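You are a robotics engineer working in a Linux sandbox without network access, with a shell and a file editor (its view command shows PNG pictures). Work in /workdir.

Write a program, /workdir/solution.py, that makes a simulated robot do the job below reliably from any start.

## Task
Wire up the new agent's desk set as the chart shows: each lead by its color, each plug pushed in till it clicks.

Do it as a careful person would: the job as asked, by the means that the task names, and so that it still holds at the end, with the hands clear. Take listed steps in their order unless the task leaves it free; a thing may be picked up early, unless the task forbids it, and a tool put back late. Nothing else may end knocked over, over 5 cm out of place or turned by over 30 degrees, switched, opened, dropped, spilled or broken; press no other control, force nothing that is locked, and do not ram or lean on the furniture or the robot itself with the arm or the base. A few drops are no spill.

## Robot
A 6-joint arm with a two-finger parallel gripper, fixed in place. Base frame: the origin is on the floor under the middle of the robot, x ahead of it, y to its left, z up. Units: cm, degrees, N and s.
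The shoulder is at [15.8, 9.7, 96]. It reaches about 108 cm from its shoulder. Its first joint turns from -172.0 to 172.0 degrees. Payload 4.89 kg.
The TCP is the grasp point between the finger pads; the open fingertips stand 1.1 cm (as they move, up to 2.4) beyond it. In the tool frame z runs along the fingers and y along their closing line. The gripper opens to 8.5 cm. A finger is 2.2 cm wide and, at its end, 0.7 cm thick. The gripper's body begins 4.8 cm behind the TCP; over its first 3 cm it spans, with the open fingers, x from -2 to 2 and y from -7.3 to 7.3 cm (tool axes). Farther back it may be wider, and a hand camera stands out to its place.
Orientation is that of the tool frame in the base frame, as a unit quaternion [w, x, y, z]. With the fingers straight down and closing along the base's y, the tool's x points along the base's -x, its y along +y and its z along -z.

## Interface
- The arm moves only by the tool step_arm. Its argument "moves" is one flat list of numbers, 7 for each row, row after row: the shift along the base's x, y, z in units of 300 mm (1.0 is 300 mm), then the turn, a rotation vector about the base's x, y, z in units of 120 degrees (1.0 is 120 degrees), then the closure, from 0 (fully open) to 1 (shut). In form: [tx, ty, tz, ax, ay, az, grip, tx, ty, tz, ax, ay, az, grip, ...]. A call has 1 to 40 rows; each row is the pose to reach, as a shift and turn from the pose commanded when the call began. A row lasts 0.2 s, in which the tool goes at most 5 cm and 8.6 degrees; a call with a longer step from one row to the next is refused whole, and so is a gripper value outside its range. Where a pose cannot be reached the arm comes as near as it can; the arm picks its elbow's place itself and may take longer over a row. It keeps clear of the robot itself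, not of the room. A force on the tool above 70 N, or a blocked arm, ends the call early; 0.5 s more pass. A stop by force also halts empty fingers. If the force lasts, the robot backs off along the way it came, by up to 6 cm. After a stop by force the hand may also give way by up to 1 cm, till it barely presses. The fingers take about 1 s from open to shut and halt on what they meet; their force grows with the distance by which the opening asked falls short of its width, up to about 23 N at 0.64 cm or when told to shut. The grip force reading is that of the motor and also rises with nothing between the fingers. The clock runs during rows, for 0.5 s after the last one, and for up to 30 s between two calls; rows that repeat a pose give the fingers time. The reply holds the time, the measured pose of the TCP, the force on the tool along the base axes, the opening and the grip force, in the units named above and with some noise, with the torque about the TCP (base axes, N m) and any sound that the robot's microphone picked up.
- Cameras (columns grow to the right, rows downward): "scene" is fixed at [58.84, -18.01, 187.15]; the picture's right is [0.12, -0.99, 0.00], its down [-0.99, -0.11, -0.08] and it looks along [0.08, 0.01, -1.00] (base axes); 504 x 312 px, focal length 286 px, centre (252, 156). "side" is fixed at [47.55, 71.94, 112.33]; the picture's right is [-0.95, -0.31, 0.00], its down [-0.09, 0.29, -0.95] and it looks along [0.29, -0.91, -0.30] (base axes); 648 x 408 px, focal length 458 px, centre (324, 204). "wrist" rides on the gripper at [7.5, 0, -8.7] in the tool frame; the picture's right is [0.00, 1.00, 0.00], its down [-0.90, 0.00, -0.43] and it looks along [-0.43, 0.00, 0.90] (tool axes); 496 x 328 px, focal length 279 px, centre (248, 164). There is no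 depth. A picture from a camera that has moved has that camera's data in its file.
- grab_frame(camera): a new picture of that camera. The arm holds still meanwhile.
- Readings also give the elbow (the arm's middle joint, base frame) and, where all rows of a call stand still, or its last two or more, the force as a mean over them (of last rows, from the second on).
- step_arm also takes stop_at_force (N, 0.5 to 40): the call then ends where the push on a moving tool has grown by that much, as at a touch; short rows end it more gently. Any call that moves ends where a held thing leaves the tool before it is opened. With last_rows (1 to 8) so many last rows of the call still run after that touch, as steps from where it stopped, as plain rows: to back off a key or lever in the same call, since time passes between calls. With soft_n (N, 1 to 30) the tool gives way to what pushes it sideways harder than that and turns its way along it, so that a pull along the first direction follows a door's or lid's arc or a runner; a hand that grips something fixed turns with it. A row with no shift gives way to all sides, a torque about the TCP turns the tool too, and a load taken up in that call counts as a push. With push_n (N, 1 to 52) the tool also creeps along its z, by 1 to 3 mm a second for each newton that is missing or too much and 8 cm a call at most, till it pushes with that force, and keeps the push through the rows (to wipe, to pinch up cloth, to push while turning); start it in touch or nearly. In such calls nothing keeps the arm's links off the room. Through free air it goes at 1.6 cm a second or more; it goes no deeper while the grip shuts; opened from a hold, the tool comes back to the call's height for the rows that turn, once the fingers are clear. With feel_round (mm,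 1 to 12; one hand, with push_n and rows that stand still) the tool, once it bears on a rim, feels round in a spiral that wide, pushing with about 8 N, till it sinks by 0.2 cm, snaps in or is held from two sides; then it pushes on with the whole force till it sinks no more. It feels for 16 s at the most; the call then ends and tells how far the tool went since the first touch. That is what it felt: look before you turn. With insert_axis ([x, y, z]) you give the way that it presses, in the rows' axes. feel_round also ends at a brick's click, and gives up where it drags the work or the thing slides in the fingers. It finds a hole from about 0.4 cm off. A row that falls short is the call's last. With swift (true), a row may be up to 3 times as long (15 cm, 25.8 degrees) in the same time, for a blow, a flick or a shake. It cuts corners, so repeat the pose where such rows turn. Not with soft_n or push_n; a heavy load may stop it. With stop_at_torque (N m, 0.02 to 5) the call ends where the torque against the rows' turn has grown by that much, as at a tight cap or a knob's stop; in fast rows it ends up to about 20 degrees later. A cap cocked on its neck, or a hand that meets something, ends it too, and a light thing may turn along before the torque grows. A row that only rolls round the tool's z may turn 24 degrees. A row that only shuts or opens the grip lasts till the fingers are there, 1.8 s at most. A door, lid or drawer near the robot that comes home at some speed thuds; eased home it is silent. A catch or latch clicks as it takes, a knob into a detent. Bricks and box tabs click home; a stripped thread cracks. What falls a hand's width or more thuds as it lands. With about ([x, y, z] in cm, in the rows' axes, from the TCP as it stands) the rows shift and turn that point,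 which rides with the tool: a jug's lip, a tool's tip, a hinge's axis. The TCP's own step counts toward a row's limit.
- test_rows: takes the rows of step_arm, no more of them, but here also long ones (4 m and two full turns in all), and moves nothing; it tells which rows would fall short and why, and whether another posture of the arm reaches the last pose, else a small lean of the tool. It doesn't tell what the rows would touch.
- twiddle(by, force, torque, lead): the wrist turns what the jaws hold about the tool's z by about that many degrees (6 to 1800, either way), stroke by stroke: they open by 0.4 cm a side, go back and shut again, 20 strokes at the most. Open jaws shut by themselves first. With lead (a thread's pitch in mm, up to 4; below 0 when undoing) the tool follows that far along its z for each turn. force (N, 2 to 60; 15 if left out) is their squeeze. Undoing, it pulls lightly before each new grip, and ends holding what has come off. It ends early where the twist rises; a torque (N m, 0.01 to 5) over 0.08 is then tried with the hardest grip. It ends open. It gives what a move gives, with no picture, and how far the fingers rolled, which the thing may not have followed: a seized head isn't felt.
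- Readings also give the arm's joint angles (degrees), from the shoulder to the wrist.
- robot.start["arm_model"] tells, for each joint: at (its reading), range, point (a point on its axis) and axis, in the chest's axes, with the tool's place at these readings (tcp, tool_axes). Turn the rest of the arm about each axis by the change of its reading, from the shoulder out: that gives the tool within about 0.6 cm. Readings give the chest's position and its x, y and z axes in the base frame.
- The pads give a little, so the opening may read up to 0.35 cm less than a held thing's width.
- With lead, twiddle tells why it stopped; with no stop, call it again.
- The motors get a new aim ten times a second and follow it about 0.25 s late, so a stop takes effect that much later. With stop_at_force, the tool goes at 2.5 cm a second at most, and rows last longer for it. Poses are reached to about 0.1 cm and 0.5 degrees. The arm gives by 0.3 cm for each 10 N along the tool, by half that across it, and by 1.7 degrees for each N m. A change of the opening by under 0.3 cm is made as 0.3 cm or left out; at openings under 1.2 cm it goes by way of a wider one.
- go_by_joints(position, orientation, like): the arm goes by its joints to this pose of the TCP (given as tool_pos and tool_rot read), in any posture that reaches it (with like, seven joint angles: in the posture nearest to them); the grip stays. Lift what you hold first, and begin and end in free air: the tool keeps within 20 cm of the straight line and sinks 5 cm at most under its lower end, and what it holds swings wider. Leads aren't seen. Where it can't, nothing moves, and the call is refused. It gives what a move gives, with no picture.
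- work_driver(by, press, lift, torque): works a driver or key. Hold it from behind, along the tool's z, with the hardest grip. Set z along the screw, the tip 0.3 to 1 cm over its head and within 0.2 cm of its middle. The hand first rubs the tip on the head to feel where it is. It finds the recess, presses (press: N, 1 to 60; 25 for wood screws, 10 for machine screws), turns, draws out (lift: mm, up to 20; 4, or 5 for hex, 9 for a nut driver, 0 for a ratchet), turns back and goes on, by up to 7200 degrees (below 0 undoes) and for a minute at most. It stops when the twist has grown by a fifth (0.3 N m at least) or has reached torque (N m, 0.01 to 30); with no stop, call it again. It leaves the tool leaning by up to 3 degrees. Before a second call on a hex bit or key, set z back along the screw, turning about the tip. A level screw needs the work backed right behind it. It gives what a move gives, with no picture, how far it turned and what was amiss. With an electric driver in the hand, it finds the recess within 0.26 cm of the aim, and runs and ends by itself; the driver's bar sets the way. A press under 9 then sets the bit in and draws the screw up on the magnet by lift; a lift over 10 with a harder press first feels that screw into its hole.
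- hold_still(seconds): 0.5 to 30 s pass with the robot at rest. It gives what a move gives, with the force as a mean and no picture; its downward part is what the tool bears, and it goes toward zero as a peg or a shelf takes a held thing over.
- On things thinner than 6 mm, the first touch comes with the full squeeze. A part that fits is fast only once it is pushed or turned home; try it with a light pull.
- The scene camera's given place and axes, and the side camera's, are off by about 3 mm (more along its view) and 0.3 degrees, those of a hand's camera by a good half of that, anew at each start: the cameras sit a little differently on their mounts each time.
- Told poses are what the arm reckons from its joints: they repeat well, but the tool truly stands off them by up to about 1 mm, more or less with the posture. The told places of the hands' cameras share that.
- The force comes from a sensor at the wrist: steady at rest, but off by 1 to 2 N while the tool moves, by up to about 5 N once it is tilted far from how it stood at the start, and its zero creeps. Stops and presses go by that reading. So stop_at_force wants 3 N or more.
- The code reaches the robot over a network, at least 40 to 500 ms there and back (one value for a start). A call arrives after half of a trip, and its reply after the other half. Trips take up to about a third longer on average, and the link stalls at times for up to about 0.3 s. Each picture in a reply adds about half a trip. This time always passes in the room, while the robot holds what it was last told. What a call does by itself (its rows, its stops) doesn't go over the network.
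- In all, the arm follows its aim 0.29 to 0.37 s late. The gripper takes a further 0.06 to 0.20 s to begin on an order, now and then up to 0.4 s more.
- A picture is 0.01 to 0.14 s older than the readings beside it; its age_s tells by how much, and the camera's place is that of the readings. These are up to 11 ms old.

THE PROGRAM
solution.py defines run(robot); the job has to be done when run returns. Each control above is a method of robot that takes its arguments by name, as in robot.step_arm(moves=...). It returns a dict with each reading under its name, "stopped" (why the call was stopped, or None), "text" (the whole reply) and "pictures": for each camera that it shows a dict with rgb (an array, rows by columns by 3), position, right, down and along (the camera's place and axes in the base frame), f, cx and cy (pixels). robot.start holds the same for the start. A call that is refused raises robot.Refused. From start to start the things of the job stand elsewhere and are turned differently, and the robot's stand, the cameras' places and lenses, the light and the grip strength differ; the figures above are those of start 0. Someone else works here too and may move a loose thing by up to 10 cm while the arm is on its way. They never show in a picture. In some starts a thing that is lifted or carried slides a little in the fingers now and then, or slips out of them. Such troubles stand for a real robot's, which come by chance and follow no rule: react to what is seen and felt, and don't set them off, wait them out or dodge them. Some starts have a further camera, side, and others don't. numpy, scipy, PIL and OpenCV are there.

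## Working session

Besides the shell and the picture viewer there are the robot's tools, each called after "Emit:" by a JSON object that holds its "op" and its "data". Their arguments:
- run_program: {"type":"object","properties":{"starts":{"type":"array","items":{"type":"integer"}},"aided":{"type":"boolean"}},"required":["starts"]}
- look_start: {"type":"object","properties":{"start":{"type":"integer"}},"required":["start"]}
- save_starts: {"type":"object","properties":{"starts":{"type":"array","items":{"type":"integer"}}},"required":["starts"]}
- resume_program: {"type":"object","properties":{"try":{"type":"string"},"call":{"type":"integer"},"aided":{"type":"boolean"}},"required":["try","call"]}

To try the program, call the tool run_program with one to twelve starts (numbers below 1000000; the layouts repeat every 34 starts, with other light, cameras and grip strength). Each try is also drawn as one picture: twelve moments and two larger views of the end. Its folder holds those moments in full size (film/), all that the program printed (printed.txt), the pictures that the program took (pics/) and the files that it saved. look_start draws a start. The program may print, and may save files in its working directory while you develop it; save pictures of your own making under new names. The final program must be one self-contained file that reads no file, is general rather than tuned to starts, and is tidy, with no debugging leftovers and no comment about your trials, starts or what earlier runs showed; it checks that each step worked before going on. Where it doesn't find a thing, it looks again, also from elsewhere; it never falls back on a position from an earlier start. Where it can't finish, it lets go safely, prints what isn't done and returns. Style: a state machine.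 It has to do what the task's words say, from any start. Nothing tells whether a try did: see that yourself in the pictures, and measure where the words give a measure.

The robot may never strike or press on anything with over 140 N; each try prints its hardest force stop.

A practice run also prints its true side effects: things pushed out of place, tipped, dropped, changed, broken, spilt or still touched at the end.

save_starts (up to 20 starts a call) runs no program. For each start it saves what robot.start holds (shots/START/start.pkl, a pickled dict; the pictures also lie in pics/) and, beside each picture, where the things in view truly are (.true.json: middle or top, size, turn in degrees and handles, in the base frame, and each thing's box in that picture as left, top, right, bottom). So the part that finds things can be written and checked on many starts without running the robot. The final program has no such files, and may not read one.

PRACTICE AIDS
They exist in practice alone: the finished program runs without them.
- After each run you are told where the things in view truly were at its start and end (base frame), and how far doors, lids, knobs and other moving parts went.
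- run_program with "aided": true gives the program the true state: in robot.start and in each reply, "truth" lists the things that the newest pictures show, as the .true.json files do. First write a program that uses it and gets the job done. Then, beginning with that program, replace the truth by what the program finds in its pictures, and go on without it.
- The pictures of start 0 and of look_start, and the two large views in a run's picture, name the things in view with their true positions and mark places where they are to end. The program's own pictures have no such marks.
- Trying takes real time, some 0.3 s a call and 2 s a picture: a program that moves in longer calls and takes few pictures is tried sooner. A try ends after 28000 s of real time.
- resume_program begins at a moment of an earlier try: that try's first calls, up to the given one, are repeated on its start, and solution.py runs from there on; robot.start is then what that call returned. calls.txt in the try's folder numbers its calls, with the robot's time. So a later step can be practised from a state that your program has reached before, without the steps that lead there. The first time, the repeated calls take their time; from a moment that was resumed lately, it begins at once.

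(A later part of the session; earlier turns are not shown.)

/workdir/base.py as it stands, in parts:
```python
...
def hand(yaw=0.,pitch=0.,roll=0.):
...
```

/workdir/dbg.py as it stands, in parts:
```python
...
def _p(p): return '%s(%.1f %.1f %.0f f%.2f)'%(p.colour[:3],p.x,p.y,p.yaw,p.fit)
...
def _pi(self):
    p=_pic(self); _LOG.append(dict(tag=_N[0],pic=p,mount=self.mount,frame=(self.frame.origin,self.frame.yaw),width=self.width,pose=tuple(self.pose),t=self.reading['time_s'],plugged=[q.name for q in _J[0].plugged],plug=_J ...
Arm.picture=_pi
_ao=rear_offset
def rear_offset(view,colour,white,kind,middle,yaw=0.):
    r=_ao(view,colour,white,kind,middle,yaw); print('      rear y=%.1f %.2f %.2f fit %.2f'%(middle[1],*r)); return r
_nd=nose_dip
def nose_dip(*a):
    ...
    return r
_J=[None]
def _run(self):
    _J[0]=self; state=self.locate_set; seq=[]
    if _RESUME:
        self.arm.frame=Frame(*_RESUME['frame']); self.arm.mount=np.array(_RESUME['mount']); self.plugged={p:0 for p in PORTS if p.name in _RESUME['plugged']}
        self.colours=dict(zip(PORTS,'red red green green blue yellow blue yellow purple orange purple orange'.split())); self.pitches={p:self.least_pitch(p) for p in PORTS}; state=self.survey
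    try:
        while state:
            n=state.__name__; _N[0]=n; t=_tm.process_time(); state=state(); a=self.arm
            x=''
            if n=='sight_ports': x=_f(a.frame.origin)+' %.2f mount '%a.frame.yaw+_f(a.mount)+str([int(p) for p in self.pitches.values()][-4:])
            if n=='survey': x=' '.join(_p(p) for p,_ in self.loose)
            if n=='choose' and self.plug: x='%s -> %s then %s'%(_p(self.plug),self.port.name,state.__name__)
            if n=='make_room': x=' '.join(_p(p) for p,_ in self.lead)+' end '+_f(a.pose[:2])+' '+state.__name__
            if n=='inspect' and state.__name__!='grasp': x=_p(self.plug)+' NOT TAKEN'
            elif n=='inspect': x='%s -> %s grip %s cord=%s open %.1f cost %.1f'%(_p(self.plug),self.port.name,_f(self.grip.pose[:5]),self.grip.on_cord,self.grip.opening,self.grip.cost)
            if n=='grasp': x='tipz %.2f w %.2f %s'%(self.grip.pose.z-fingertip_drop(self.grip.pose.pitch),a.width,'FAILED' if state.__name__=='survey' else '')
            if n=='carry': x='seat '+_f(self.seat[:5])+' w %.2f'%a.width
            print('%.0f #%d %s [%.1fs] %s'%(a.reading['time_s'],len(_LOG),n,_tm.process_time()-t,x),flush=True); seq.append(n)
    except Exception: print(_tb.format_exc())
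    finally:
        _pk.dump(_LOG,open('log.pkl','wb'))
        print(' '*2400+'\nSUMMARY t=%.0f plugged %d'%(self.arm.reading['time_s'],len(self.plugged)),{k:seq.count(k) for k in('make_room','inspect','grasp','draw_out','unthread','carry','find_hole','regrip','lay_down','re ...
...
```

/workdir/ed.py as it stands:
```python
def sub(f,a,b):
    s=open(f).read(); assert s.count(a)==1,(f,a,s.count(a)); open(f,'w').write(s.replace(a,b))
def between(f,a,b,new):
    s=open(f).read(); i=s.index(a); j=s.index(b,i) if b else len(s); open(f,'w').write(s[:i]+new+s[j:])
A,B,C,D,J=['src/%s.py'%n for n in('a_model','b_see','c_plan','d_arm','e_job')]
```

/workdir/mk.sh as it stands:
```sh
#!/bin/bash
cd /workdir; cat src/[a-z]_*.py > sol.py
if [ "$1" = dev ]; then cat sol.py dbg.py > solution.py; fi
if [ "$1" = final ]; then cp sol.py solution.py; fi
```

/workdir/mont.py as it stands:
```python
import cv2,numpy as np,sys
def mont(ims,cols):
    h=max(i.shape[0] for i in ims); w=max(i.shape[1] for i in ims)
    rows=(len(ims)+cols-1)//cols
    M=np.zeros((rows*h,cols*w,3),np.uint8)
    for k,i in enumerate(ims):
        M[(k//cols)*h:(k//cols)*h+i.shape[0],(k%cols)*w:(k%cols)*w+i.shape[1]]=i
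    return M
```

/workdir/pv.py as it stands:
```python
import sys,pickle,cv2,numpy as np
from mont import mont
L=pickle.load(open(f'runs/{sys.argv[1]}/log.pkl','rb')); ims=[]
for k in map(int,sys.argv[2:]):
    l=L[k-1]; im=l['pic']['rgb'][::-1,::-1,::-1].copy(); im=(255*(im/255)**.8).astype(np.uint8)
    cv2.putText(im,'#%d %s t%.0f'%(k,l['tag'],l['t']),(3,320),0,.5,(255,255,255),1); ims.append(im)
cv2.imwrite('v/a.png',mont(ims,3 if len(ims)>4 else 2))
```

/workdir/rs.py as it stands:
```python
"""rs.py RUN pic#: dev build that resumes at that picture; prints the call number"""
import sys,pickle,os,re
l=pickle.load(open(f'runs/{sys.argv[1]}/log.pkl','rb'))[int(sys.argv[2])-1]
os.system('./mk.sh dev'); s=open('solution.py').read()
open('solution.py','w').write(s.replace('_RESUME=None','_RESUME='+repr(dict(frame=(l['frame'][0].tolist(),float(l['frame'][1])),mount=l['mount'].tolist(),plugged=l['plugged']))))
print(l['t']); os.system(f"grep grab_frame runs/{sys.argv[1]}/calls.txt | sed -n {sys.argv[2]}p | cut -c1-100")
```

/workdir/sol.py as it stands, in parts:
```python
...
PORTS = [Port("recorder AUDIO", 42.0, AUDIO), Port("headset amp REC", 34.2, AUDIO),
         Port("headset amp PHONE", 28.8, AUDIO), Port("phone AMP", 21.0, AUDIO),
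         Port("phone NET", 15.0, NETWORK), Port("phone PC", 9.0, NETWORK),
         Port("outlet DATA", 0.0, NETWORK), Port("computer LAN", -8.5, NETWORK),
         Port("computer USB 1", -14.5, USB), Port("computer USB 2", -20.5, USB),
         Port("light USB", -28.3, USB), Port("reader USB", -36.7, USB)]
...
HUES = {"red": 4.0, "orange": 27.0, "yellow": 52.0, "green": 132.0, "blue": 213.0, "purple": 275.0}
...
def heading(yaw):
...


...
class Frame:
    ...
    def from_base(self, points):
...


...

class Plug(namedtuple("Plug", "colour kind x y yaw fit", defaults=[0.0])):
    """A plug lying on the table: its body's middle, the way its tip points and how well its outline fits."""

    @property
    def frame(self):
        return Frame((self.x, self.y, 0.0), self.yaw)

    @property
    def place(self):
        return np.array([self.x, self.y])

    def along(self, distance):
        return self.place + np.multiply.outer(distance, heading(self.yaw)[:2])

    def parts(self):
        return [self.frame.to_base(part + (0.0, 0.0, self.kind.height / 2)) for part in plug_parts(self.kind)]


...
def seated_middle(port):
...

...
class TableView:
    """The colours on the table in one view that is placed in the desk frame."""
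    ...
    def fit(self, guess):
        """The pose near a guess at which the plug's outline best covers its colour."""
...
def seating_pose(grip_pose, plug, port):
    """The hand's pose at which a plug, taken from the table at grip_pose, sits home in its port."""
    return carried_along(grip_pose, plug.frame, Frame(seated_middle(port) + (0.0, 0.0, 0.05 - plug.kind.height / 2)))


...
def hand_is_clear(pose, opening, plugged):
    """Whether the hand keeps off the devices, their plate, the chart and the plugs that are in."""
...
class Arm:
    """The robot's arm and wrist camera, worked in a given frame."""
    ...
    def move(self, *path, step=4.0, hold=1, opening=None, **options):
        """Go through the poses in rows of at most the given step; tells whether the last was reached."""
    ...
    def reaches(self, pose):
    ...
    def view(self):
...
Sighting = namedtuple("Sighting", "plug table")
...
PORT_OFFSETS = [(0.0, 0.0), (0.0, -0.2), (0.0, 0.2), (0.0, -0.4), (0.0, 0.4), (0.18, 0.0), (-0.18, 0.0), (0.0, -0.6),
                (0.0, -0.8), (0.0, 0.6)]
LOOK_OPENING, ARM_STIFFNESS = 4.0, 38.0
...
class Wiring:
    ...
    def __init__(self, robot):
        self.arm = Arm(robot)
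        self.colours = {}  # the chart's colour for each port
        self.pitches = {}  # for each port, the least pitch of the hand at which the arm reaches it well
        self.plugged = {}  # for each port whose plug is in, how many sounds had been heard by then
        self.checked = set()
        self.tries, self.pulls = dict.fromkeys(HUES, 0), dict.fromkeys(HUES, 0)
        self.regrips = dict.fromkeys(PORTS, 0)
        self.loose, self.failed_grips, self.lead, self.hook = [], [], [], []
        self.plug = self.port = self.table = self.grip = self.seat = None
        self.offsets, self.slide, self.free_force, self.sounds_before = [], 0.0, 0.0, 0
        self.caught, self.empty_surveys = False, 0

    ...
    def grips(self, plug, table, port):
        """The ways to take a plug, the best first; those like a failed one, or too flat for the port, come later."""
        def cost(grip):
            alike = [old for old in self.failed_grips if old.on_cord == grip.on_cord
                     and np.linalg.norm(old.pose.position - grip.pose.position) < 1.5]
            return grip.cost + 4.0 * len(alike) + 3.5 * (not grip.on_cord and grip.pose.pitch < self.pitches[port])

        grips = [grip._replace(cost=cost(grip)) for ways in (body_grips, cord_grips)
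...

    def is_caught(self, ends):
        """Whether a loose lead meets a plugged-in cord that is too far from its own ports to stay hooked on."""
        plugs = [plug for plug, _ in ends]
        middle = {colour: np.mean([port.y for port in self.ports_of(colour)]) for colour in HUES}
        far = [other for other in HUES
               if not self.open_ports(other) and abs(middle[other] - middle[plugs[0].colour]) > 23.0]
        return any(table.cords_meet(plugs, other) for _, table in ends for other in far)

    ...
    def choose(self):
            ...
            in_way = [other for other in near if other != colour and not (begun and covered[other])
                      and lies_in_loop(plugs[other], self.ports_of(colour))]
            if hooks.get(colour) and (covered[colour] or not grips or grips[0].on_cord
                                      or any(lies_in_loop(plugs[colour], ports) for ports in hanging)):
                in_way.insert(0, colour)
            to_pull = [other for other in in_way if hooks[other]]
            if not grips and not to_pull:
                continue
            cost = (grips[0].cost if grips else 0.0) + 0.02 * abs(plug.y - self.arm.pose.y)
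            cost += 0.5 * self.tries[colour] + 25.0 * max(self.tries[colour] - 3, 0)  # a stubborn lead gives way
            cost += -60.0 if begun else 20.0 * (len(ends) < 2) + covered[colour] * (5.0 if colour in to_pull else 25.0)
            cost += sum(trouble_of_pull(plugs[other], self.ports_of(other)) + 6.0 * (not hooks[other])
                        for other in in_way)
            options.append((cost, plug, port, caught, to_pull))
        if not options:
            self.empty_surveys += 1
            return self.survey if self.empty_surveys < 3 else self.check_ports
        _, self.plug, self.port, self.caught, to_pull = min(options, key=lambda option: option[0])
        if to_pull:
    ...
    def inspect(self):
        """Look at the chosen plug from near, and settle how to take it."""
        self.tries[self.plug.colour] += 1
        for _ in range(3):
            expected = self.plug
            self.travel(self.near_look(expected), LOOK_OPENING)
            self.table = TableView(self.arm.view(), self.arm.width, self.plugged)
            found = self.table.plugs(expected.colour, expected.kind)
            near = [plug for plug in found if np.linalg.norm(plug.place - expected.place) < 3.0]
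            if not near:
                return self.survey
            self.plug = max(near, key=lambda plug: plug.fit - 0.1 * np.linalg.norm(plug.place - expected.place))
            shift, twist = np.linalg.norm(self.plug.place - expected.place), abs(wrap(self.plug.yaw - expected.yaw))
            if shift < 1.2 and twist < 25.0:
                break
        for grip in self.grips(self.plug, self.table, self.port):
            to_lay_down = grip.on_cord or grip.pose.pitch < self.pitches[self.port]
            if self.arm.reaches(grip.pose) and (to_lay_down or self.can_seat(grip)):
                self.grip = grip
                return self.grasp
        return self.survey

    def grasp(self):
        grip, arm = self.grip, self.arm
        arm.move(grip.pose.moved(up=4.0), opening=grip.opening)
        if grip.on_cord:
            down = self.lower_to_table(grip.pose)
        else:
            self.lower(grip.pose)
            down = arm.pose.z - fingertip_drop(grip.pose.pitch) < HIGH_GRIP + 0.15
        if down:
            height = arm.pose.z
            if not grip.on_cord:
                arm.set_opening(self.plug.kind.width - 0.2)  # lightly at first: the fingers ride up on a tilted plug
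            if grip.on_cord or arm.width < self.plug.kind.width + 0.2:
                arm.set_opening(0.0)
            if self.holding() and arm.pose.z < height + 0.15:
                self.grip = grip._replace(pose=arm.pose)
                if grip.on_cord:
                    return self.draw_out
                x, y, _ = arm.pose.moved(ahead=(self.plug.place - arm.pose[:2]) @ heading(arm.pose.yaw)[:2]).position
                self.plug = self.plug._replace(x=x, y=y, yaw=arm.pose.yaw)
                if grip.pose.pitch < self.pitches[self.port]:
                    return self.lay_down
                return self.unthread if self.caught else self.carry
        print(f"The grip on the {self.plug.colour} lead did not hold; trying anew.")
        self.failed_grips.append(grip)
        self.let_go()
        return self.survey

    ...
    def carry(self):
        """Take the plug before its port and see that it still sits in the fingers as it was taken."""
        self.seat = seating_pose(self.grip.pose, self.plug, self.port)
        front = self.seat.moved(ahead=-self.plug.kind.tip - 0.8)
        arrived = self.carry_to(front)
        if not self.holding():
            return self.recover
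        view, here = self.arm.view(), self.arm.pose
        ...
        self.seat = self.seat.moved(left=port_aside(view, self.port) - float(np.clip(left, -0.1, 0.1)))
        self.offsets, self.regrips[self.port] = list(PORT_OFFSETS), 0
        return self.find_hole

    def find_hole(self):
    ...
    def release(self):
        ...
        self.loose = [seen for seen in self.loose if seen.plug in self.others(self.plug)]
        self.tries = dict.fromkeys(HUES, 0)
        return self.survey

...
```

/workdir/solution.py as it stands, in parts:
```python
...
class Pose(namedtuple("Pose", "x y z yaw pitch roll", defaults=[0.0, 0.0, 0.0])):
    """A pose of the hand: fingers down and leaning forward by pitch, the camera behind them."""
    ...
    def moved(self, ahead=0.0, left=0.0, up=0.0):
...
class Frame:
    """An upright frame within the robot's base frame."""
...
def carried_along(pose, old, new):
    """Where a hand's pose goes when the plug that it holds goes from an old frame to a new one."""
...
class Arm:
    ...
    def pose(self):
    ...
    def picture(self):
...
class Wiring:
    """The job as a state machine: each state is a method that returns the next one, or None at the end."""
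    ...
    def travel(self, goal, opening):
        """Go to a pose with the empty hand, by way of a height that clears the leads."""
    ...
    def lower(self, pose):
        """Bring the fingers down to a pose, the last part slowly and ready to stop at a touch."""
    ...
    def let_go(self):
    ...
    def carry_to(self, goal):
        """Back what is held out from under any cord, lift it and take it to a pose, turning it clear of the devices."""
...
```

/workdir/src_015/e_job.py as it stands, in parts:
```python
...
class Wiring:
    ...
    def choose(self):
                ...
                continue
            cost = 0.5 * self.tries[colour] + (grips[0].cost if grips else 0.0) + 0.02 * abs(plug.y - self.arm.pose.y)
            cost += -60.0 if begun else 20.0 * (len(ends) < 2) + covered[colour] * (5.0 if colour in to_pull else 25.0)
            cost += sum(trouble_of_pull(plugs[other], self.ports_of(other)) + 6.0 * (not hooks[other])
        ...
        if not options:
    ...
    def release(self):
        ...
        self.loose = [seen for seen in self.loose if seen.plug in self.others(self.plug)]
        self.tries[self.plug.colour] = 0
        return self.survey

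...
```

View /workdir/v/a.png

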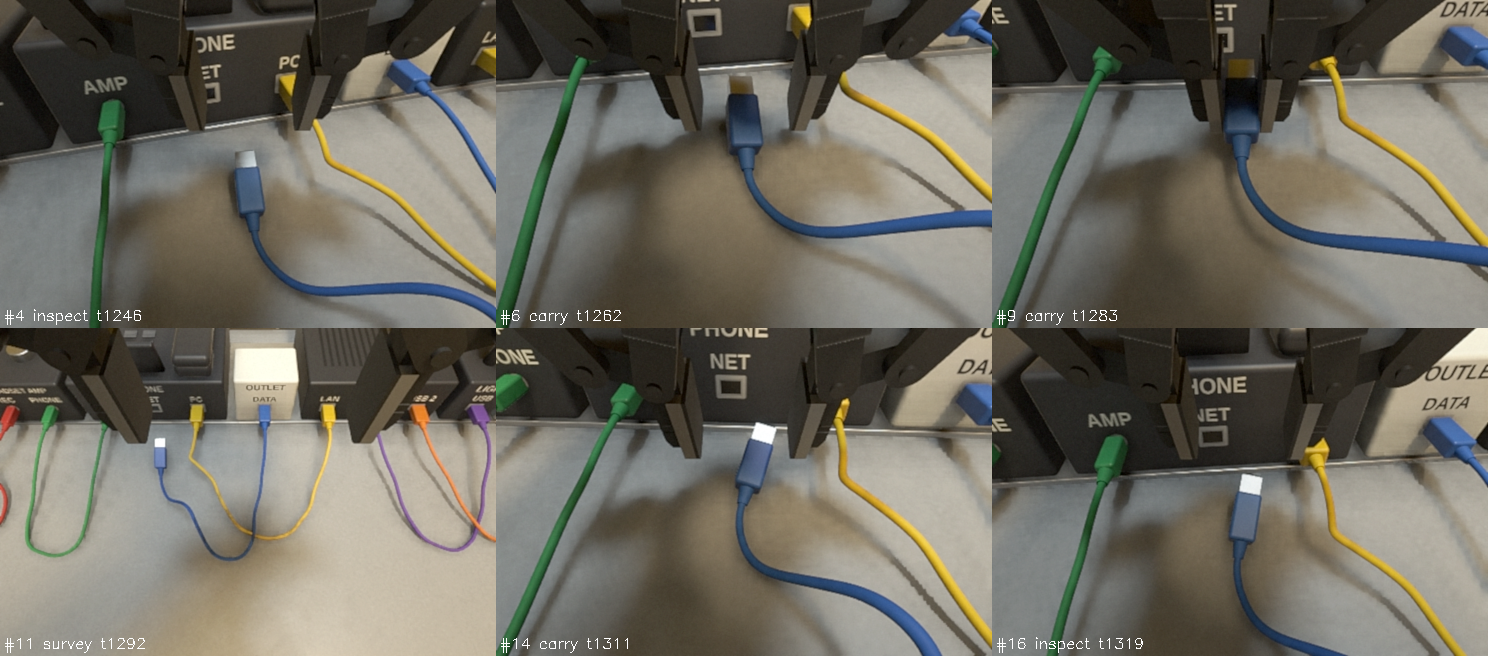

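```bash
cd /workdir; ls runs/022_start504411/film runs/020_start504411/film | head -40; python - <<'EOF'
import cv2,glob
from mont import mont
fs=sorted(glob.glob('runs/020_start504411/film/*')); print([cv2.imread(f).shape for f in fs[-3:]])
EOF
```

```text
runs/020_start504411/film:
00_0s.png
01_76s.png
02_151s.png
03_298s.png
04_572s.png
05_788s.png
06_1077s.png
07_1328s.png
08_1815s.png
09_2478s.png
10_2751s.png
11_3061s.png

runs/022_start504411/film:
00_1230s.png
01_1230s.png
02_1230s.png
03_1295s.png
04_1295s.png
05_1295s.png
06_1295s.png
07_1295s.png
08_1295s.png
09_1355s.png
10_1355s.png
11_1355s.png
[(400, 640, 3), (400, 640, 3), (400, 640, 3)]
```

```bash
cd /workdir; python rs.py 020_start504411 63 >/dev/null; cat >> solution.py <<'EOF'
def survey(self):
    for p in (Pose(-7,24,9,-80,45),Pose(-9,22,6,-70,48)):
        self.travel(p,8.5); self.arm.picture()
    return None
Wiring.survey=survey
EOF
```

```text
(no output)
```

Emit:
{"op": "resume_program", "data": {"try": "020_start504411", "call": 707}}

```text
start 504411: the program ran to its end; ended at 1241 s after 16 calls; force stops 0; side effects: none; picture: runs/023_start504411/film.png
truly, at the start (base frame, cm): red lead middle [61.6, 1.3, 74.4]; red plug middle [73.7, 3.8, 74.5], turned -92.0 degrees; red plug middle [71.9, -2.0, 74.5], turned -91.0 degrees; green lead middle [50.8, 8.8, 74.3]; green plug middle [62.4, 8.7, 74.5], turned -105.0 degrees; green plug middle [60.8, 3.0, 74.6], turned -108.0 degrees; blue lead middle [62.0, -19.8, 74.3]; blue plug middle [73.3, -22.5, 74.6], turned -119.0 degrees; blue plug middle [70.4, -27.8, 74.6], turned -119.0 degrees; yellow lead middle [57.1, -4.9, 74.4]; yellow plug middle [67.8, -5.8, 74.7], turned -115.0 degrees; yellow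 plug middle [67.3, -11.7, 74.6], turned -112.0 degrees; purple lead middle [60.6, -57.0, 74.3]; purple plug middle [68.1, -48.4, 74.5], turned -56.0 degrees; purple plug middle [71.4, -53.3, 74.5], turned -56.0 degrees; orange lead middle [54.8, -42.5, 74.3]
truly, at the end (base frame, cm): red lead middle [64.9, 16.5, 75.8]; red plug middle [75.3, 21.5, 77.3], turned -90.0 degrees; red plug middle [75.3, 13.7, 77.3], turned -90.0 degrees; green lead middle [64.3, 4.6, 75.7]; green plug middle [75.3, 8.3, 77.3], turned -90.0 degrees; green plug middle [75.3, 0.5, 77.3], turned -91.0 degrees; blue lead middle [62.7, -15.0, 76.1]; blue plug middle [69.4, -6.7, 75.1], turned -97.0 degrees; blue plug middle [75.3, -20.5, 77.3], turned -90.0 degrees; yellow lead middle [65.2, -20.1, 75.8]; yellow plug middle [75.3, -11.5, 77.3], turned -90.0 degrees; yellow plug middle [75.3, -29.0, 77.3], turned -92.0 degrees; purple lead middle [64.6, -41.9, 75.7]; purple plug middle [75.1, -35.0, 77.3], turned -90.0 degrees; purple plug middle [75.1, -48.8, 77.3], turned -90.0 degrees; orange lead middle [64.7, -49.1, 75.8]
1240 #2 survey [0.0s] 
                                                                                                                                                                                                                                                                                                                                                                                                                                                                                                                                                                                                                                                                                                                                                                                                                                                                                                                                                                                                                                                                                                                                                                                                                                                                                                  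                                                                                                                                                                                                                                                                                                                                                                                                                                                                                                                                                                                                                                                                                                                                                                                                                                                                                                                                                                                                                                                                                                                                                                                              
SUMMARY t=1240 plugged 11 {} []
```

```bash
cd /workdir; python pv.py 023_start504411 1 2
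```

```text
(no output)
```

View /workdir/v/a.png

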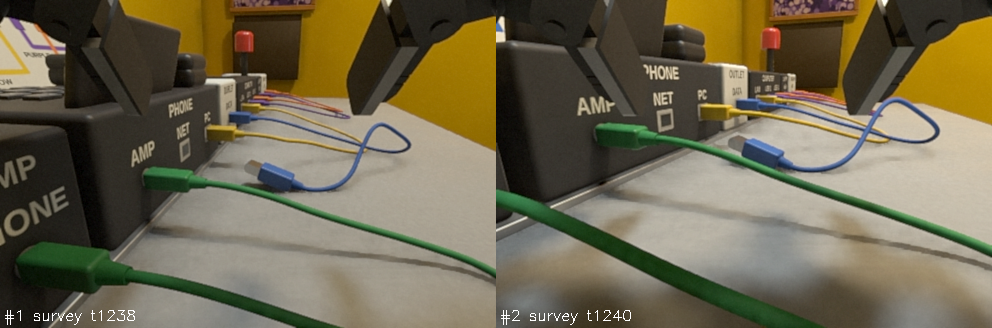

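```bash
cd /workdir; python rs.py 020_start504411 63 >/dev/null; cat >> solution.py <<'EOF'
_H=[(-20,15,0),(-14,22,0),(-14,10,0),(-20,4,0),(-14,26,60),(-6,15,0)]
def carry(self):
    self.seat=self.arm.pose
    if not _H: self.let_go(); return None
    x,y,yaw=_H.pop(0); pose=carried_along(self.grip.pose,self.plug.frame,Frame((x,y,0),yaw))
    self.carry_to(pose.moved(up=3.0)); self.lower(pose.moved(up=0.05)); self.let_go()
    r=self.arm.robot.grab_frame(camera='wrist'); print('LAID',x,y,yaw,[t for t in r['truth'] if 'blue plug' in str(t)])
    return self.survey
Wiring.carry=carry
EOF
```

```text
(no output)
```

Emit:
{"op": "resume_program", "data": {"try": "020_start504411", "call": 707, "aided": true}}

```text
start 504411: the program ran to its end; ended at 1727 s after 310 calls; force stops 0; side effects: none; picture: runs/024_start504411/film.png
truly, at the start (base frame, cm): red lead middle [61.6, 1.3, 74.4]; red plug middle [73.7, 3.8, 74.5], turned -92.0 degrees; red plug middle [71.9, -2.0, 74.5], turned -91.0 degrees; green lead middle [50.8, 8.8, 74.3]; green plug middle [62.4, 8.7, 74.5], turned -105.0 degrees; green plug middle [60.8, 3.0, 74.6], turned -108.0 degrees; blue lead middle [62.0, -19.8, 74.3]; blue plug middle [73.3, -22.5, 74.6], turned -119.0 degrees; blue plug middle [70.4, -27.8, 74.6], turned -119.0 degrees; yellow lead middle [57.1, -4.9, 74.4]; yellow plug middle [67.8, -5.8, 74.7], turned -115.0 degrees; yellow plug middle [67.3, -11.7, 74.6], turned -112.0 degrees; purple lead middle [60.6, -57.0, 74.3]; purple plug middle [68.1, -48.4, 74.5], turned -56.0 degrees; purple plug middle [71.4, -53.3, 74.5], turned -56.0 degrees; orange lead middle [54.8, -42.5, 74.3]
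truly, at the end (base frame, cm): red lead middle [64.9, 16.5, 75.8]; red plug middle [75.3, 21.5, 77.3], turned -90.0 degrees; red plug middle [75.3, 13.7, 77.3], turned -90.0 degrees; green lead middle [64.3, 4.3, 75.7]; green plug middle [75.3, 8.3, 77.3], turned -90.0 degrees; green plug middle [75.3, 0.5, 77.3], turned -90.0 degrees; blue lead middle [63.0, -14.4, 75.9]; blue plug middle [70.5, -5.4, 75.1], turned -85.0 degrees; blue plug middle [75.3, -20.5, 77.3], turned -90.0 degrees; yellow lead middle [65.2, -20.1, 75.8]; yellow plug middle [75.3, -11.5, 77.3], turned -90.0 degrees; yellow plug middle [75.3, -29.0, 77.3], turned -92.0 degrees; purple lead middle [64.6, -41.9, 75.7]; purple plug middle [75.1, -35.0, 77.3], turned -90.0 degrees; orange lead middle [64.8, -49.1, 75.8]; orange plug middle [75.1, -41.0, 77.3], turned -90.0 degrees
                                                                                                                                                                                                                                                                                                                                                                                                                                                                                                                                                                                                                                                                                                                                                                                                                                                                                                                                                                                                                                                                                                                                                                                                                                                                                                                                                                                                                                                                                                                                                                                             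                                                                                                                                                                                                                                                                                                                                                                                                                                                                                                                                                                                                                                                                                                                                                                                                                                                                                     
SUMMARY t=1727 plugged 11 {'inspect': 15, 'grasp': 15, 'draw_out': 3, 'carry': 7, 'regrip': 1, 'lay_down': 3} []
```

```bash
cd /workdir; grep -v '^\s*$' runs/024_start504411/printed.txt | grep 'LAID\|inspect \[\|FAIL\|Error' | cut -c1-330
```

```text
1247 #4 inspect [0.5s] blu(-7.1 13.7 -9 f0.93) -> phone NET grip (-7.90 13.84 2.76 -8.69 18.00) cord=False open 2.7 cost 0.0
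LAID -20 15 0 [{'name': 'blue plug', 'centre': [56.8, -5.1, 75.0], 'size': [1.5, 1.3, 5.0], 'yaw': -55.0, 'tilt': 90, 'foot_top_z': [74.0, 75.9]}, {'name': 'blue plug', 'centre': [75.3, -20.5, 77.3], 'size': [1.5, 1.3, 5.0], 'yaw': -90.0, 'tilt': 90, 'foot_top_z': [76.6, 78.0]}]
1281 #6 inspect [0.6s] blu(-19.8 15.4 35 f0.92) -> phone NET grip (-20.48 14.95 2.76 35.34 18.00) cord=False open 2.7 cost 0.0
1294 #6 grasp [0.0s] tipz 0.12 w 2.76 FAILED
1300 #8 inspect [0.6s] blu(-19.8 15.5 35 f0.91) -> phone NET grip (-20.48 14.97 2.76 35.04 18.00) cord=False open 2.7 cost 4.0
1313 #8 grasp [0.0s] tipz 0.12 w 2.76 FAILED
1319 #10 inspect [0.7s] blu(-19.8 15.5 36 f0.92) -> phone NET grip (-22.32 12.42 2.60 75.79 6.00) cord=True open 1.6 cost 4.5
1355 #12 inspect [0.6s] blu(-21.3 12.5 53 f0.92) -> phone NET grip (-21.85 11.84 2.76 53.45 18.00) cord=False open 2.7 cost 0.0
LAID -14 22 0 [{'name': 'blue plug', 'centre': [62.4, 1.7, 75.1], 'size': [1.5, 1.3, 5.0], 'yaw': -57.0, 'tilt': 96, 'foot_top_z': [73.9, 76.4]}, {'name': 'blue plug', 'centre': [75.3, -20.5, 77.3], 'size': [1.5, 1.3, 5.0], 'yaw': -90.0, 'tilt': 90, 'foot_top_z': [76.6, 78.0]}]
1391 #14 inspect [0.6s] blu(-14.1 22.3 28 f0.92) -> phone NET grip (-17.50 17.30 2.60 98.22 6.00) cord=True open 1.6 cost 4.9
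1428 #16 inspect [0.6s] blu(-13.6 16.0 29 f0.91) -> phone NET grip (-14.36 15.62 2.76 28.55 18.00) cord=False open 2.7 cost 0.0
LAID -14 10 0 [{'name': 'blue plug', 'centre': [62.7, -9.9, 75.2], 'size': [1.5, 1.3, 5.0], 'yaw': -63.0, 'tilt': 110, 'foot_top_z': [73.7, 76.6]}, {'name': 'blue plug', 'centre': [75.3, -20.5, 77.3], 'size': [1.5, 1.3, 5.0], 'yaw': -90.0, 'tilt': 90, 'foot_top_z': [76.6, 78.0]}]
1460 #18 inspect [0.5s] blu(-13.7 10.7 27 f0.92) -> phone NET grip (-14.50 10.29 2.76 26.51 18.00) cord=False open 2.7 cost 0.0
LAID -20 4 0 [{'name': 'blue plug', 'centre': [56.6, -15.5, 75.2], 'size': [1.5, 1.3, 5.0], 'yaw': -33.0, 'tilt': 110, 'foot_top_z': [73.7, 76.6]}, {'name': 'blue plug', 'centre': [75.3, -20.5, 77.3], 'size': [1.5, 1.3, 5.0], 'yaw': -90.0, 'tilt': 90, 'foot_top_z': [76.6, 78.0]}]
1492 #20 inspect [0.6s] blu(-19.9 5.2 56 f0.92) -> phone NET grip (-20.32 4.52 2.76 56.42 18.00) cord=False open 2.7 cost 0.0
LAID -14 26 60 [{'name': 'blue plug', 'centre': [63.5, 4.4, 75.0], 'size': [1.5, 1.3, 5.0], 'yaw': -49.0, 'tilt': 92, 'foot_top_z': [74.0, 76.1]}, {'name': 'blue plug', 'centre': [75.3, -20.5, 77.3], 'size': [1.5, 1.3, 5.0], 'yaw': -90.0, 'tilt': 90, 'foot_top_z': [76.6, 78.0]}]
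1533 #22 inspect [0.6s] blu(-13.0 24.8 39 f0.91) -> phone NET grip (-13.65 24.27 2.76 38.86 18.00) cord=False open 2.7 cost 0.0
1546 #22 grasp [0.0s] tipz 0.12 w 2.76 FAILED
1605 #38 inspect [0.5s] blu(-13.0 24.8 39 f0.91) -> phone NET grip (-13.64 24.28 2.76 39.26 18.00) cord=False open 2.7 cost 4.0
1617 #38 grasp [0.0s] tipz 0.12 w 2.89 FAILED
1624 #40 inspect [0.5s] blu(-13.0 24.6 38 f0.91) -> phone NET grip (-14.77 23.17 2.56 38.26 48.00) cord=False open 2.7 cost 1.9
1637 #40 grasp [0.0s] tipz 0.12 w 2.76 FAILED
1644 #42 inspect [0.4s] blu(-13.0 24.6 39 f0.92) -> phone NET grip (-15.35 19.05 2.60 103.72 6.00) cord=True open 1.6 cost 4.9
1679 #44 inspect [0.4s] blu(-10.8 17.7 28 f0.92) -> phone NET grip (-11.52 17.30 2.76 28.34 18.00) cord=False open 2.7 cost 0.0
LAID -6 15 0 [{'name': 'blue plug', 'centre': [70.5, -5.4, 75.1], 'size': [1.5, 1.3, 5.0], 'yaw': -86.0, 'tilt': 106, 'foot_top_z': [73.7, 76.4]}, {'name': 'blue plug', 'centre': [75.3, -20.5, 77.3], 'size': [1.5, 1.3, 5.0], 'yaw': -90.0, 'tilt': 90, 'foot_top_z': [76.6, 78.0]}]
1712 #46 inspect [0.4s] blu(-5.9 15.1 3 f0.92) -> phone NET grip (-6.79 15.04 2.76 3.27 18.00) cord=False open 2.7 cost 0.0
```

```bash
cd /workdir; rm -rf src_018; cp -r src src_018; cat > /tmp/e3.py <<'EOF'
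from ed import *
import shutil
for n in 'b_see c_plan e_job'.split(): shutil.copy(f'src_015/{n}.py',f'src/{n}.py')
sub(J,'''        self.tries[self.plug.colour] = 0
''','''        self.tries = dict.fromkeys(HUES, 0)
''')
sub(J,'''            cost = 0.5 * self.tries[colour] + (grips[0].cost if grips else 0.0) + 0.02 * abs(plug.y - self.arm.pose.y)
''','''            cost = (grips[0].cost if grips else 0.0) + 0.02 * abs(plug.y - self.arm.pose.y)
            cost += 0.5 * self.tries[colour] + 25.0 * max(self.tries[colour] - 3, 0)  # a stubborn lead gives way
''')
sub(B,'''class Plug(namedtuple("Plug", "colour kind x y yaw fit", defaults=[0.0])):
    """A plug lying on the table: its body's middle, the way its tip points and how well its outline fits."""
''','''class Plug(namedtuple("Plug", "colour kind x y yaw fit lift tilt", defaults=[0.0, 0.0, 0.0])):
    """A plug on the table: its middle, the way it points, how well its outline fits and how its cord holds it up."""
''')
sub(B,'''def rear_offset(view''','''def triangulate(sightings):
    """A plug's true place and tilt, from how it seems to lie flat in several views; the first is from behind it."""
    plug = sightings[0].plug
    middles = np.array([(seen.x, seen.y, seen.kind.height / 2) for seen, _ in sightings])
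    rays = np.array([table.view.position for _, table in sightings]) - middles
    normals = np.cross(rays, [heading(seen.yaw) for seen, _ in sightings])
    axis = np.linalg.svd(normals)[2][-1]
    tilt = np.degrees(np.arctan(axis[2] / (axis @ heading(plug.yaw))))
    slopes, gaps = normals @ rays[0], np.sum(normals * (middles - middles[0]), axis=1)
    dx, dy, lift = rays[0] * (slopes @ gaps) / (slopes @ slopes)
    return plug._replace(x=plug.x + dx, y=plug.y + dy, lift=lift, tilt=tilt)


def rear_offset(view''')
sub(C,'''    return carried_along(grip_pose, plug.frame, Frame(seated_middle(port) + (0.0, 0.0, 0.05 - plug.kind.height / 2)))
''','''    hand = carried_along(grip_pose, plug.frame, Frame((0.0, 0.0, -plug.kind.height / 2 - plug.lift)))
    lever = Rotation.from_euler("y", plug.tilt, degrees=True).apply(hand.position)
    return Pose(*(seated_middle(port) + (0.0, 0.0, 0.05) + lever), hand.yaw, hand.pitch - plug.tilt, hand.roll)
''')
sub(J,'''        self.checked = set()
''','''        self.attempted, self.checked = set(), set()
''')
sub(J,'''            return grip.cost + 4.0 * len(alike) + 3.5 * (not grip.on_cord and grip.pose.pitch < self.pitches[port])
''','''            return grip.cost + 4.0 * len(alike) + 3.5 * (not grip.on_cord and self.too_flat(grip, plug, port))
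''')
sub(J,'''    def is_caught(self, ends):''','''    def too_flat(self, grip, plug, port):
        """Whether the hand would lean too little at the port, once the plug is held level."""
        return grip.pose.pitch - plug.tilt < self.pitches[port] - 2.0

    def is_caught(self, ends):''')
sub(J,'''                break
        for grip in self.grips(self.plug, self.table, self.port):
            to_lay_down = grip.on_cord or grip.pose.pitch < self.pitches[self.port]
''','''                break
        return self.measure_tilt if self.port in self.attempted else self.plan_grip

    def measure_tilt(self):
        """Look from both sides at a plug that did not go in, as its cord may hold it tilted."""
        arm, behind, sightings = self.arm, self.arm.pose, [Sighting(self.plug, self.table)]
        for pose in (behind.moved(left=9.0), behind.moved(left=-9.0)):
            if hand_is_clear(pose, LOOK_OPENING, self.plugged) and arm.reaches(pose):
                arm.move(pose)
                table = TableView(arm.view(), arm.width, self.plugged)
                sightings.append(Sighting(table.fit(self.plug), table))
        arm.move(behind)
        sightings = [seen for seen in sightings if seen.plug.fit > 0.6]
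        if len(sightings) > 1 and 5.0 < abs((plug := triangulate(sightings)).tilt) < 35.0:
            self.plug = plug
        return self.plan_grip

    def plan_grip(self):
        for grip in self.grips(self.plug, self.table, self.port):
            to_lay_down = grip.on_cord or self.too_flat(grip, self.plug, self.port)
''')
sub(J,'''        """Look at the chosen plug from near, and settle how to take it."""''','''        """Look at the chosen plug from near."""''')
sub(J,'''                if grip.pose.pitch < self.pitches[self.port]:
''','''                if self.too_flat(grip, self.plug, self.port):
''')
sub(J,'''        self.offsets, self.regrips[self.port] = list(PORT_OFFSETS), 0
''','''        self.offsets, self.regrips[self.port] = list(PORT_OFFSETS), 0
        self.attempted.add(self.port)
''')
between('dbg.py','_nd=nose_dip','_J=[None]','''_tr=triangulate
def triangulate(s):
    r=_tr(s); print('      TILT %.1f lift %.2f (%.2f %.2f)'%(r.tilt,r.lift,r.x,r.y),[_p(p) for p,_ in s],_TRUTH[0]); return r
_TRUTH=[None]
_nt=Arm.note
def _n(self,reply):
    if 'truth' in reply and _J[0].plug and reply.get('pictures'):
        t=[(np.round(self.frame.from_base(t['centre']),2).tolist(),t['tilt']-90) for t in reply['truth'] if t['name'].endswith('plug')]
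        _TRUTH[0]=min(t,key=lambda t:np.hypot(*(t[0][:2]-_J[0].plug.place)),default=None)
    return _nt(self,reply)
Arm.note=_n
''')
sub('dbg.py','''            if n=='inspect' and state.__name__!='grasp': x=_p(self.plug)+' NOT TAKEN'
            elif n=='inspect': x''','''            if n=='inspect' and state.__name__!='survey': seq.append(n); continue
            if n=='plan_grip': n='inspect'; seq.pop()
            if n=='inspect' and state.__name__!='grasp': x=_p(self.plug)+' NOT TAKEN'
            elif n=='inspect': x''')
sub('dbg.py',"tuple(_J[0].plug[2:])","tuple(_J[0].plug[2:6])")
sub('dbg.py',"state=self.survey\n","state=self.survey; self.attempted=set(PORTS)\n")
EOF
python /tmp/e3.py; python rs.py 020_start504411 63 >/dev/null
```

```text
(no output)
```

Emit:
{"op": "resume_program", "data": {"try": "020_start504411", "call": 707, "aided": true}}

```text
start 504411: the program ran to its end; ended at 1334 s after 81 calls; force stops 0; side effects: none; picture: runs/025_start504411/film.png
truly, at the start (base frame, cm): red lead middle [61.6, 1.3, 74.4]; red plug middle [73.7, 3.8, 74.5], turned -92.0 degrees; red plug middle [71.9, -2.0, 74.5], turned -91.0 degrees; green lead middle [50.8, 8.8, 74.3]; green plug middle [62.4, 8.7, 74.5], turned -105.0 degrees; green plug middle [60.8, 3.0, 74.6], turned -108.0 degrees; blue lead middle [62.0, -19.8, 74.3]; blue plug middle [73.3, -22.5, 74.6], turned -119.0 degrees; blue plug middle [70.4, -27.8, 74.6], turned -119.0 degrees; yellow lead middle [57.1, -4.9, 74.4]; yellow plug middle [67.8, -5.8, 74.7], turned -115.0 degrees; yellow plug middle [67.3, -11.7, 74.6], turned -112.0 degrees; purple lead middle [60.6, -57.0, 74.3]; purple plug middle [68.1, -48.4, 74.5], turned -56.0 degrees;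 purple plug middle [71.4, -53.3, 74.5], turned -56.0 degrees; orange lead middle [54.8, -42.5, 74.3]
truly, at the end (base frame, cm): red lead middle [64.9, 16.5, 75.8]; red plug middle [75.3, 21.5, 77.3], turned -90.0 degrees; red plug middle [75.3, 13.7, 77.3], turned -90.0 degrees; green lead middle [64.3, 4.6, 75.7]; green plug middle [75.3, 8.3, 77.3], turned -90.0 degrees; green plug middle [75.3, 0.5, 77.3], turned -91.0 degrees; blue lead middle [65.7, -13.1, 78.6]; blue plug middle [75.3, -5.5, 77.3], turned -90.0 degrees; blue plug middle [75.3, -20.5, 77.3], turned -90.0 degrees; yellow lead middle [65.2, -20.1, 75.8]; yellow plug middle [75.3, -11.5, 77.3], turned -90.0 degrees; yellow plug middle [75.3, -29.0, 77.3], turned -92.0 degrees; purple lead middle [64.6, -41.9, 75.7]; purple plug middle [75.1, -35.0, 77.3], turned -90.0 degrees; purple plug middle [75.1, -48.8, 77.3], turned -90.0 degrees; orange lead middle [64.8, -49.1, 75.8]
 
                                                                                                                                                                                                                                                                                                                                                                                                                                                                                                                                                                                                                                                                                                                                                                                                                                                                                                                                                                                                                                                                                                                                                                                                                                                                                                                                                                                                                                                                                     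                                                                                                                                                                                                                                                                                                                                                                                                                                                                                                                                                                                                                                                                                                                                                                                                                                                                                                                                                                                                           
SUMMARY t=1334 plugged 12 {'inspect': 2, 'grasp': 1, 'carry': 1, 'find_hole': 1, 'regrip': 1} []
```

```bash
cd /workdir; grep -v '^\s*$' runs/025_start504411/printed.txt | cut -c1-200 | head -40
```

```text
1242 #3 survey [0.8s] blu(-7.2 13.7 -15 f0.83)
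1242 #3 choose [0.1s] blu(-7.2 13.7 -15 f0.83) -> phone NET then inspect
      TILT 16.4 lift 0.30 (-7.29 13.77) ['blu(-7.1 13.7 -9 f0.93)', 'blu(-7.3 13.6 -18 f0.90)', 'blu(-7.2 13.9 1 f0.87)'] ([-7.25, 13.89, 0.94], 17)
1254 #6 measure_tilt [0.3s] 
1254 #6 inspect [0.1s] blu(-7.3 13.8 -9 f0.93) -> phone NET grip (-8.68 13.98 2.68 -8.68 40.00) cord=False open 2.7 cost 1.1
      fingers 1.3 at z 0.09 -> z 0.09 w 1.48 F (0.17 0.41 2.06)
      fingers 0.0 at z 0.09 -> z 0.09 w 1.48 F (0.17 0.44 2.07)
1265 #6 grasp [0.0s] tipz 0.09 w 1.48 
      rear y=15.1 0.00 0.00 fit 0.93
1272 #7 carry [0.2s] seat (-2.42 15.01 5.38 0.00 23.61) w 1.48
      call (-4.15 14.98 5.34) F (0.20 -0.70 0.10) w 1.48 8.0  
      call (-2.96 14.99 5.25) F (-2.61 -0.84 -2.14) w 1.48 13.0  
1277 #7 find_hole [0.0s] 
      call (-2.26 14.96 5.27) F (-9.59 -1.31 -2.46) w 1.48 16.19029781430003  snap
      call (-2.27 14.96 5.26) F (-7.00 -2.22 -1.50) w 1.48 None  
1281 #7 press_home [0.0s] 
1285 #7 release [0.0s] 
1285 #7 survey [0.0s] 
      rear y=15.0 0.12 0.00 fit 0.96
      rear y=9.0 -0.04 0.04 fit 0.93
      rear y=0.0 0.00 0.00 fit 0.96
      rear y=-8.5 0.04 0.08 fit 0.94
      rear y=-14.5 0.04 0.00 fit 0.96
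      rear y=-20.5 0.08 -0.04 fit 0.95
      rear y=-28.3 0.08 0.00 fit 0.96
      rear y=-36.7 -0.16 0.00 fit 0.95
1301 #15 check_ports [1.3s] 
The plug in the reader USB port is not surely home; pressing it again.
      call (-3.04 -36.68 9.11) F (-0.02 -0.44 0.25) w 3.68 None  
      call (-2.57 -36.75 5.00) F (0.10 -0.60 1.00) w 3.68 5.0  
      call (-2.59 -36.74 5.02) F (-0.25 -0.36 0.97) w 1.72 None  
      fingers 0.0 at z 2.36 -> z 2.38 w 1.72 F (-0.25 -0.36 0.97)
1309 #15 regrip [0.0s] 
      call (-2.49 -36.75 5.08) F (-11.51 2.09 1.94) w 1.72 18.64946404236132  
      call (-2.47 -36.76 5.09) F (-17.91 3.81 3.65) w 1.72 12.383944934385253  
      call (-2.48 -36.76 5.08) F (-9.61 2.98 1.60) w 1.72 None  
1314 #15 press_home [0.0s] 
1318 #15 release [0.0s] 
1318 #15 survey [0.0s] 
      rear y=-36.7 0.00 0.00 fit 0.95
```

```bash
cd /workdir; python rs.py 018_start643962 40
```

```text
260 455.2 s grab_frame
455.0
```

Emit:
{"op": "resume_program", "data": {"try": "018_start643962", "call": 260, "aided": true}}

```text
start 643962: the program ran to its end; ended at 1102 s after 389 calls; force stops 0; side effects: none; picture: runs/026_start643962/film.png
truly, at the start (base frame, cm): red lead middle [62.1, 2.8, 74.3]; red plug middle [73.7, 3.1, 74.5], turned -104.0 degrees; red plug middle [72.3, -2.8, 74.5], turned -104.0 degrees; green lead middle [63.2, 22.9, 74.3]; green plug middle [74.4, 20.0, 74.5], turned -119.0 degrees; green plug middle [71.5, 14.7, 74.5], turned -119.0 degrees; blue lead middle [54.9, -29.1, 74.3]; blue plug middle [65.1, -23.6, 74.7], turned -77.0 degrees; blue plug middle [66.5, -29.5, 74.6], turned -77.0 degrees; yellow lead middle [65.6, -23.9, 74.3]; yellow plug middle [72.9, -14.9, 74.6], turned -54.0 degrees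; yellow plug middle [76.4, -19.8, 74.6], turned -54.0 degrees; purple lead middle [55.4, -58.6, 74.3]; purple plug middle [63.3, -50.5, 74.5], turned -60.0 degrees; purple plug middle [66.3, -55.7, 74.5], turned -60.0 degrees; orange lead middle [60.4, -37.0, 74.3]
truly, at the end (base frame, cm): red lead middle [69.3, 12.9, 75.8]; red plug middle [80.4, 16.5, 77.3], turned -90.0 degrees; red plug middle [80.3, 8.7, 77.3], turned -90.0 degrees; green lead middle [69.3, -0.6, 75.8]; green plug middle [80.3, 3.3, 77.3], turned -90.0 degrees; green plug middle [80.3, -4.5, 77.3], turned -90.0 degrees; blue lead middle [69.8, -17.6, 75.8]; blue plug middle [80.3, -10.6, 77.3], turned -90.0 degrees; blue plug middle [80.3, -25.5, 77.3], turned -90.0 degrees; yellow lead middle [69.9, -25.4, 75.7]; yellow plug middle [80.3, -16.6, 77.3], turned -89.0 degrees; yellow plug middle [80.3, -34.0, 77.3], turned -90.0 degrees; purple lead middle [69.8, -47.3, 75.7]; purple plug middle [80.1, -40.0, 77.3], turned -90.0 degrees; purple plug middle [80.1, -53.9, 77.4], turned -90.0 degrees; orange lead middle [69.8, -54.6, 75.7]
                                                                                                                                                                                                                                                                                                                                                                                                                                                                                                                                                                                                                                                                                                                                                                                                                                                                                                                                                                                                                                                                                                                                                                                                                                                                                                                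                                                                                                                                                                                                                                                                                                                                                                                                                                                                                                                                                                                                                                                                                                                                                                                                                                                                                                                                                                                                                                                                                                                                               
SUMMARY t=1102 plugged 12 {'make_room': 3, 'inspect': 22, 'grasp': 11, 'draw_out': 2, 'carry': 9, 'find_hole': 9, 'lay_down': 2} []
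```

```bash
cd /workdir; grep -v '^\s*$' runs/026_start643962/printed.txt | cut -c1-200 | head -22; grep -h 'TILT\|regrip\|SUMM' runs/026_start643962/printed.txt | cut -c1-200
```

```text
466 #3 survey [1.9s] red(-8.0 28.7 -13 f0.89) red(-9.5 22.9 -13 f0.87) yel(-8.7 10.5 36 f0.87) yel(-5.3 5.6 34 f0.86) gre(-10.2 40.5 -29 f0.81) gre(-7.3 45.7 -29 f0.78) blu(-16.6 1.9 13 f0.90) blu(-15
466 #3 choose [0.6s] pur(-3.6 -28.5 -7 f0.86) -> light USB then inspect
      TILT -12.1 lift 0.38 (-3.92 -28.40) ['pur(-3.6 -28.4 -6 f0.90)', 'pur(-3.6 -28.7 3 f0.87)', 'pur(-3.6 -28.2 -16 f0.89)'] ([-4.01, -28.4, 0.66], -14)
481 #6 measure_tilt [0.4s] 
481 #6 inspect [0.1s] pur(-3.9 -28.4 -6 f0.90) -> light USB grip (-4.76 -28.30 2.76 -6.35 18.00) cord=False open 2.9 cost 0.0
      fingers 1.5 at z 0.06 -> z 0.08 w 1.68 F (1.51 0.41 0.23)
      fingers 0.0 at z 0.08 -> z 0.08 w 1.68 F (1.53 0.39 0.12)
492 #6 grasp [0.0s] tipz 0.08 w 1.68 
      rear y=-28.4 0.03 0.04 fit 0.95
499 #7 carry [0.2s] seat (-2.73 -28.35 4.98 0.00 30.42) w 1.68
      call (-4.08 -28.30 4.98) F (1.60 0.40 0.00) w 1.68 8.0  
      call (-4.01 -28.38 4.99) F (1.80 0.70 0.00) w 1.68 8.0  
      call (-3.24 -28.34 5.07) F (2.10 0.40 -0.30) w 1.68 13.0 stopped in row 11: the force on the tool changed by as much as was ask 
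505 #7 find_hole [0.0s] 
      call (-3.27 -28.34 5.07) F (2.47 0.37 0.19) w 1.68 None  
      call (-2.71 -28.35 5.09) F (-9.55 3.47 2.72) w 1.68 19.67044433077626  snap
      call (-2.71 -28.34 5.09) F (-6.50 2.89 1.10) w 1.68 None  
510 #7 press_home [0.0s] 
514 #7 release [0.0s] 
521 #9 survey [1.1s] red(-8.0 28.7 -14 f0.89) red(-9.5 22.8 -14 f0.87) yel(-5.2 5.6 35 f0.87) yel(-8.7 10.5 35 f0.87) gre(-10.3 40.4 -30 f0.81) gre(-7.3 45.7 -28 f0.75) blu(-16.6 1.8 13 f0.90) blu(-15
521 #9 choose [0.5s] gre(-10.3 40.4 -30 f0.81) -> phone AMP then make_room
      call (-20.91 28.60 2.32) F (0.60 0.30 0.60) w 0.0 4.0 stopped in row 8: the force on the tool changed by as much as was aske 
      TILT -12.1 lift 0.38 (-3.92 -28.40) ['pur(-3.6 -28.4 -6 f0.90)', 'pur(-3.6 -28.7 3 f0.87)', 'pur(-3.6 -28.2 -16 f0.89)'] ([-4.01, -28.4, 0.66], -14)
      TILT -0.1 lift -0.08 (-10.36 40.40) ['gre(-10.4 40.4 -30 f0.92)', 'gre(-10.3 40.5 -29 f0.89)', 'gre(-10.4 40.4 -29 f0.88)'] ([-10.2, 40.29, 0.36], 0)
      TILT 0.1 lift -0.04 (-7.28 43.85) ['gre(-7.3 43.8 54 f0.93)', 'gre(-7.3 43.9 54 f0.89)'] ([-7.31, 44.0, 0.36], 0)
      TILT -0.3 lift -0.10 (-20.79 30.32) ['red(-20.9 30.3 -6 f0.93)', 'red(-20.9 30.4 -6 f0.89)', 'red(-20.9 30.3 -6 f0.89)'] ([-20.69, 30.38, 0.36], 0)
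      TILT 0.1 lift -0.11 (-21.85 24.79) ['red(-21.9 24.9 -85 f0.91)', 'red(-21.8 24.8 -85 f0.88)', 'red(-21.9 24.8 -84 f0.89)'] ([-21.88, 24.58, 0.36], 0)
      TILT -0.7 lift -0.03 (-22.19 0.79) ['blu(-22.2 0.8 7 f0.91)', 'blu(-22.2 0.8 8 f0.90)', 'blu(-22.2 0.8 7 f0.86)'] ([-22.15, 0.88, 0.56], -1)
      TILT -0.0 lift 0.06 (-5.67 5.54) ['yel(-5.6 5.6 28 f0.92)', 'yel(-5.6 5.6 28 f0.89)'] ([-5.55, 5.7, 0.46], 0)
      TILT -0.5 lift -0.03 (-10.60 9.25) ['yel(-10.6 9.2 47 f0.92)', 'yel(-10.6 9.2 47 f0.90)'] ([-10.56, 9.39, 0.46], 0)
      TILT 0.7 lift -0.01 (-23.73 9.22) ['blu(-23.7 9.2 20 f0.93)', 'blu(-23.7 9.3 21 f0.91)', 'blu(-23.7 9.3 21 f0.89)'] ([-23.66, 9.38, 0.46], 0)
      TILT 0.3 lift -0.09 (-16.35 -0.09) ['blu(-16.4 -0.1 -2 f0.84)', 'blu(-16.5 -0.0 -3 f0.81)', 'blu(-16.5 -0.1 -2 f0.78)'] ([-16.35, -0.01, 0.46], 0)
      TILT 0.7 lift -0.06 (-21.08 2.78) ['blu(-21.1 2.8 -59 f0.91)', 'blu(-21.0 2.8 -58 f0.90)', 'blu(-21.1 2.8 -57 f0.89)'] ([-21.05, 2.68, 0.46], 0)
SUMMARY t=1102 plugged 12 {'make_room': 3, 'inspect': 22, 'grasp': 11, 'draw_out': 2, 'carry': 9, 'find_hole': 9, 'lay_down': 2} []
```

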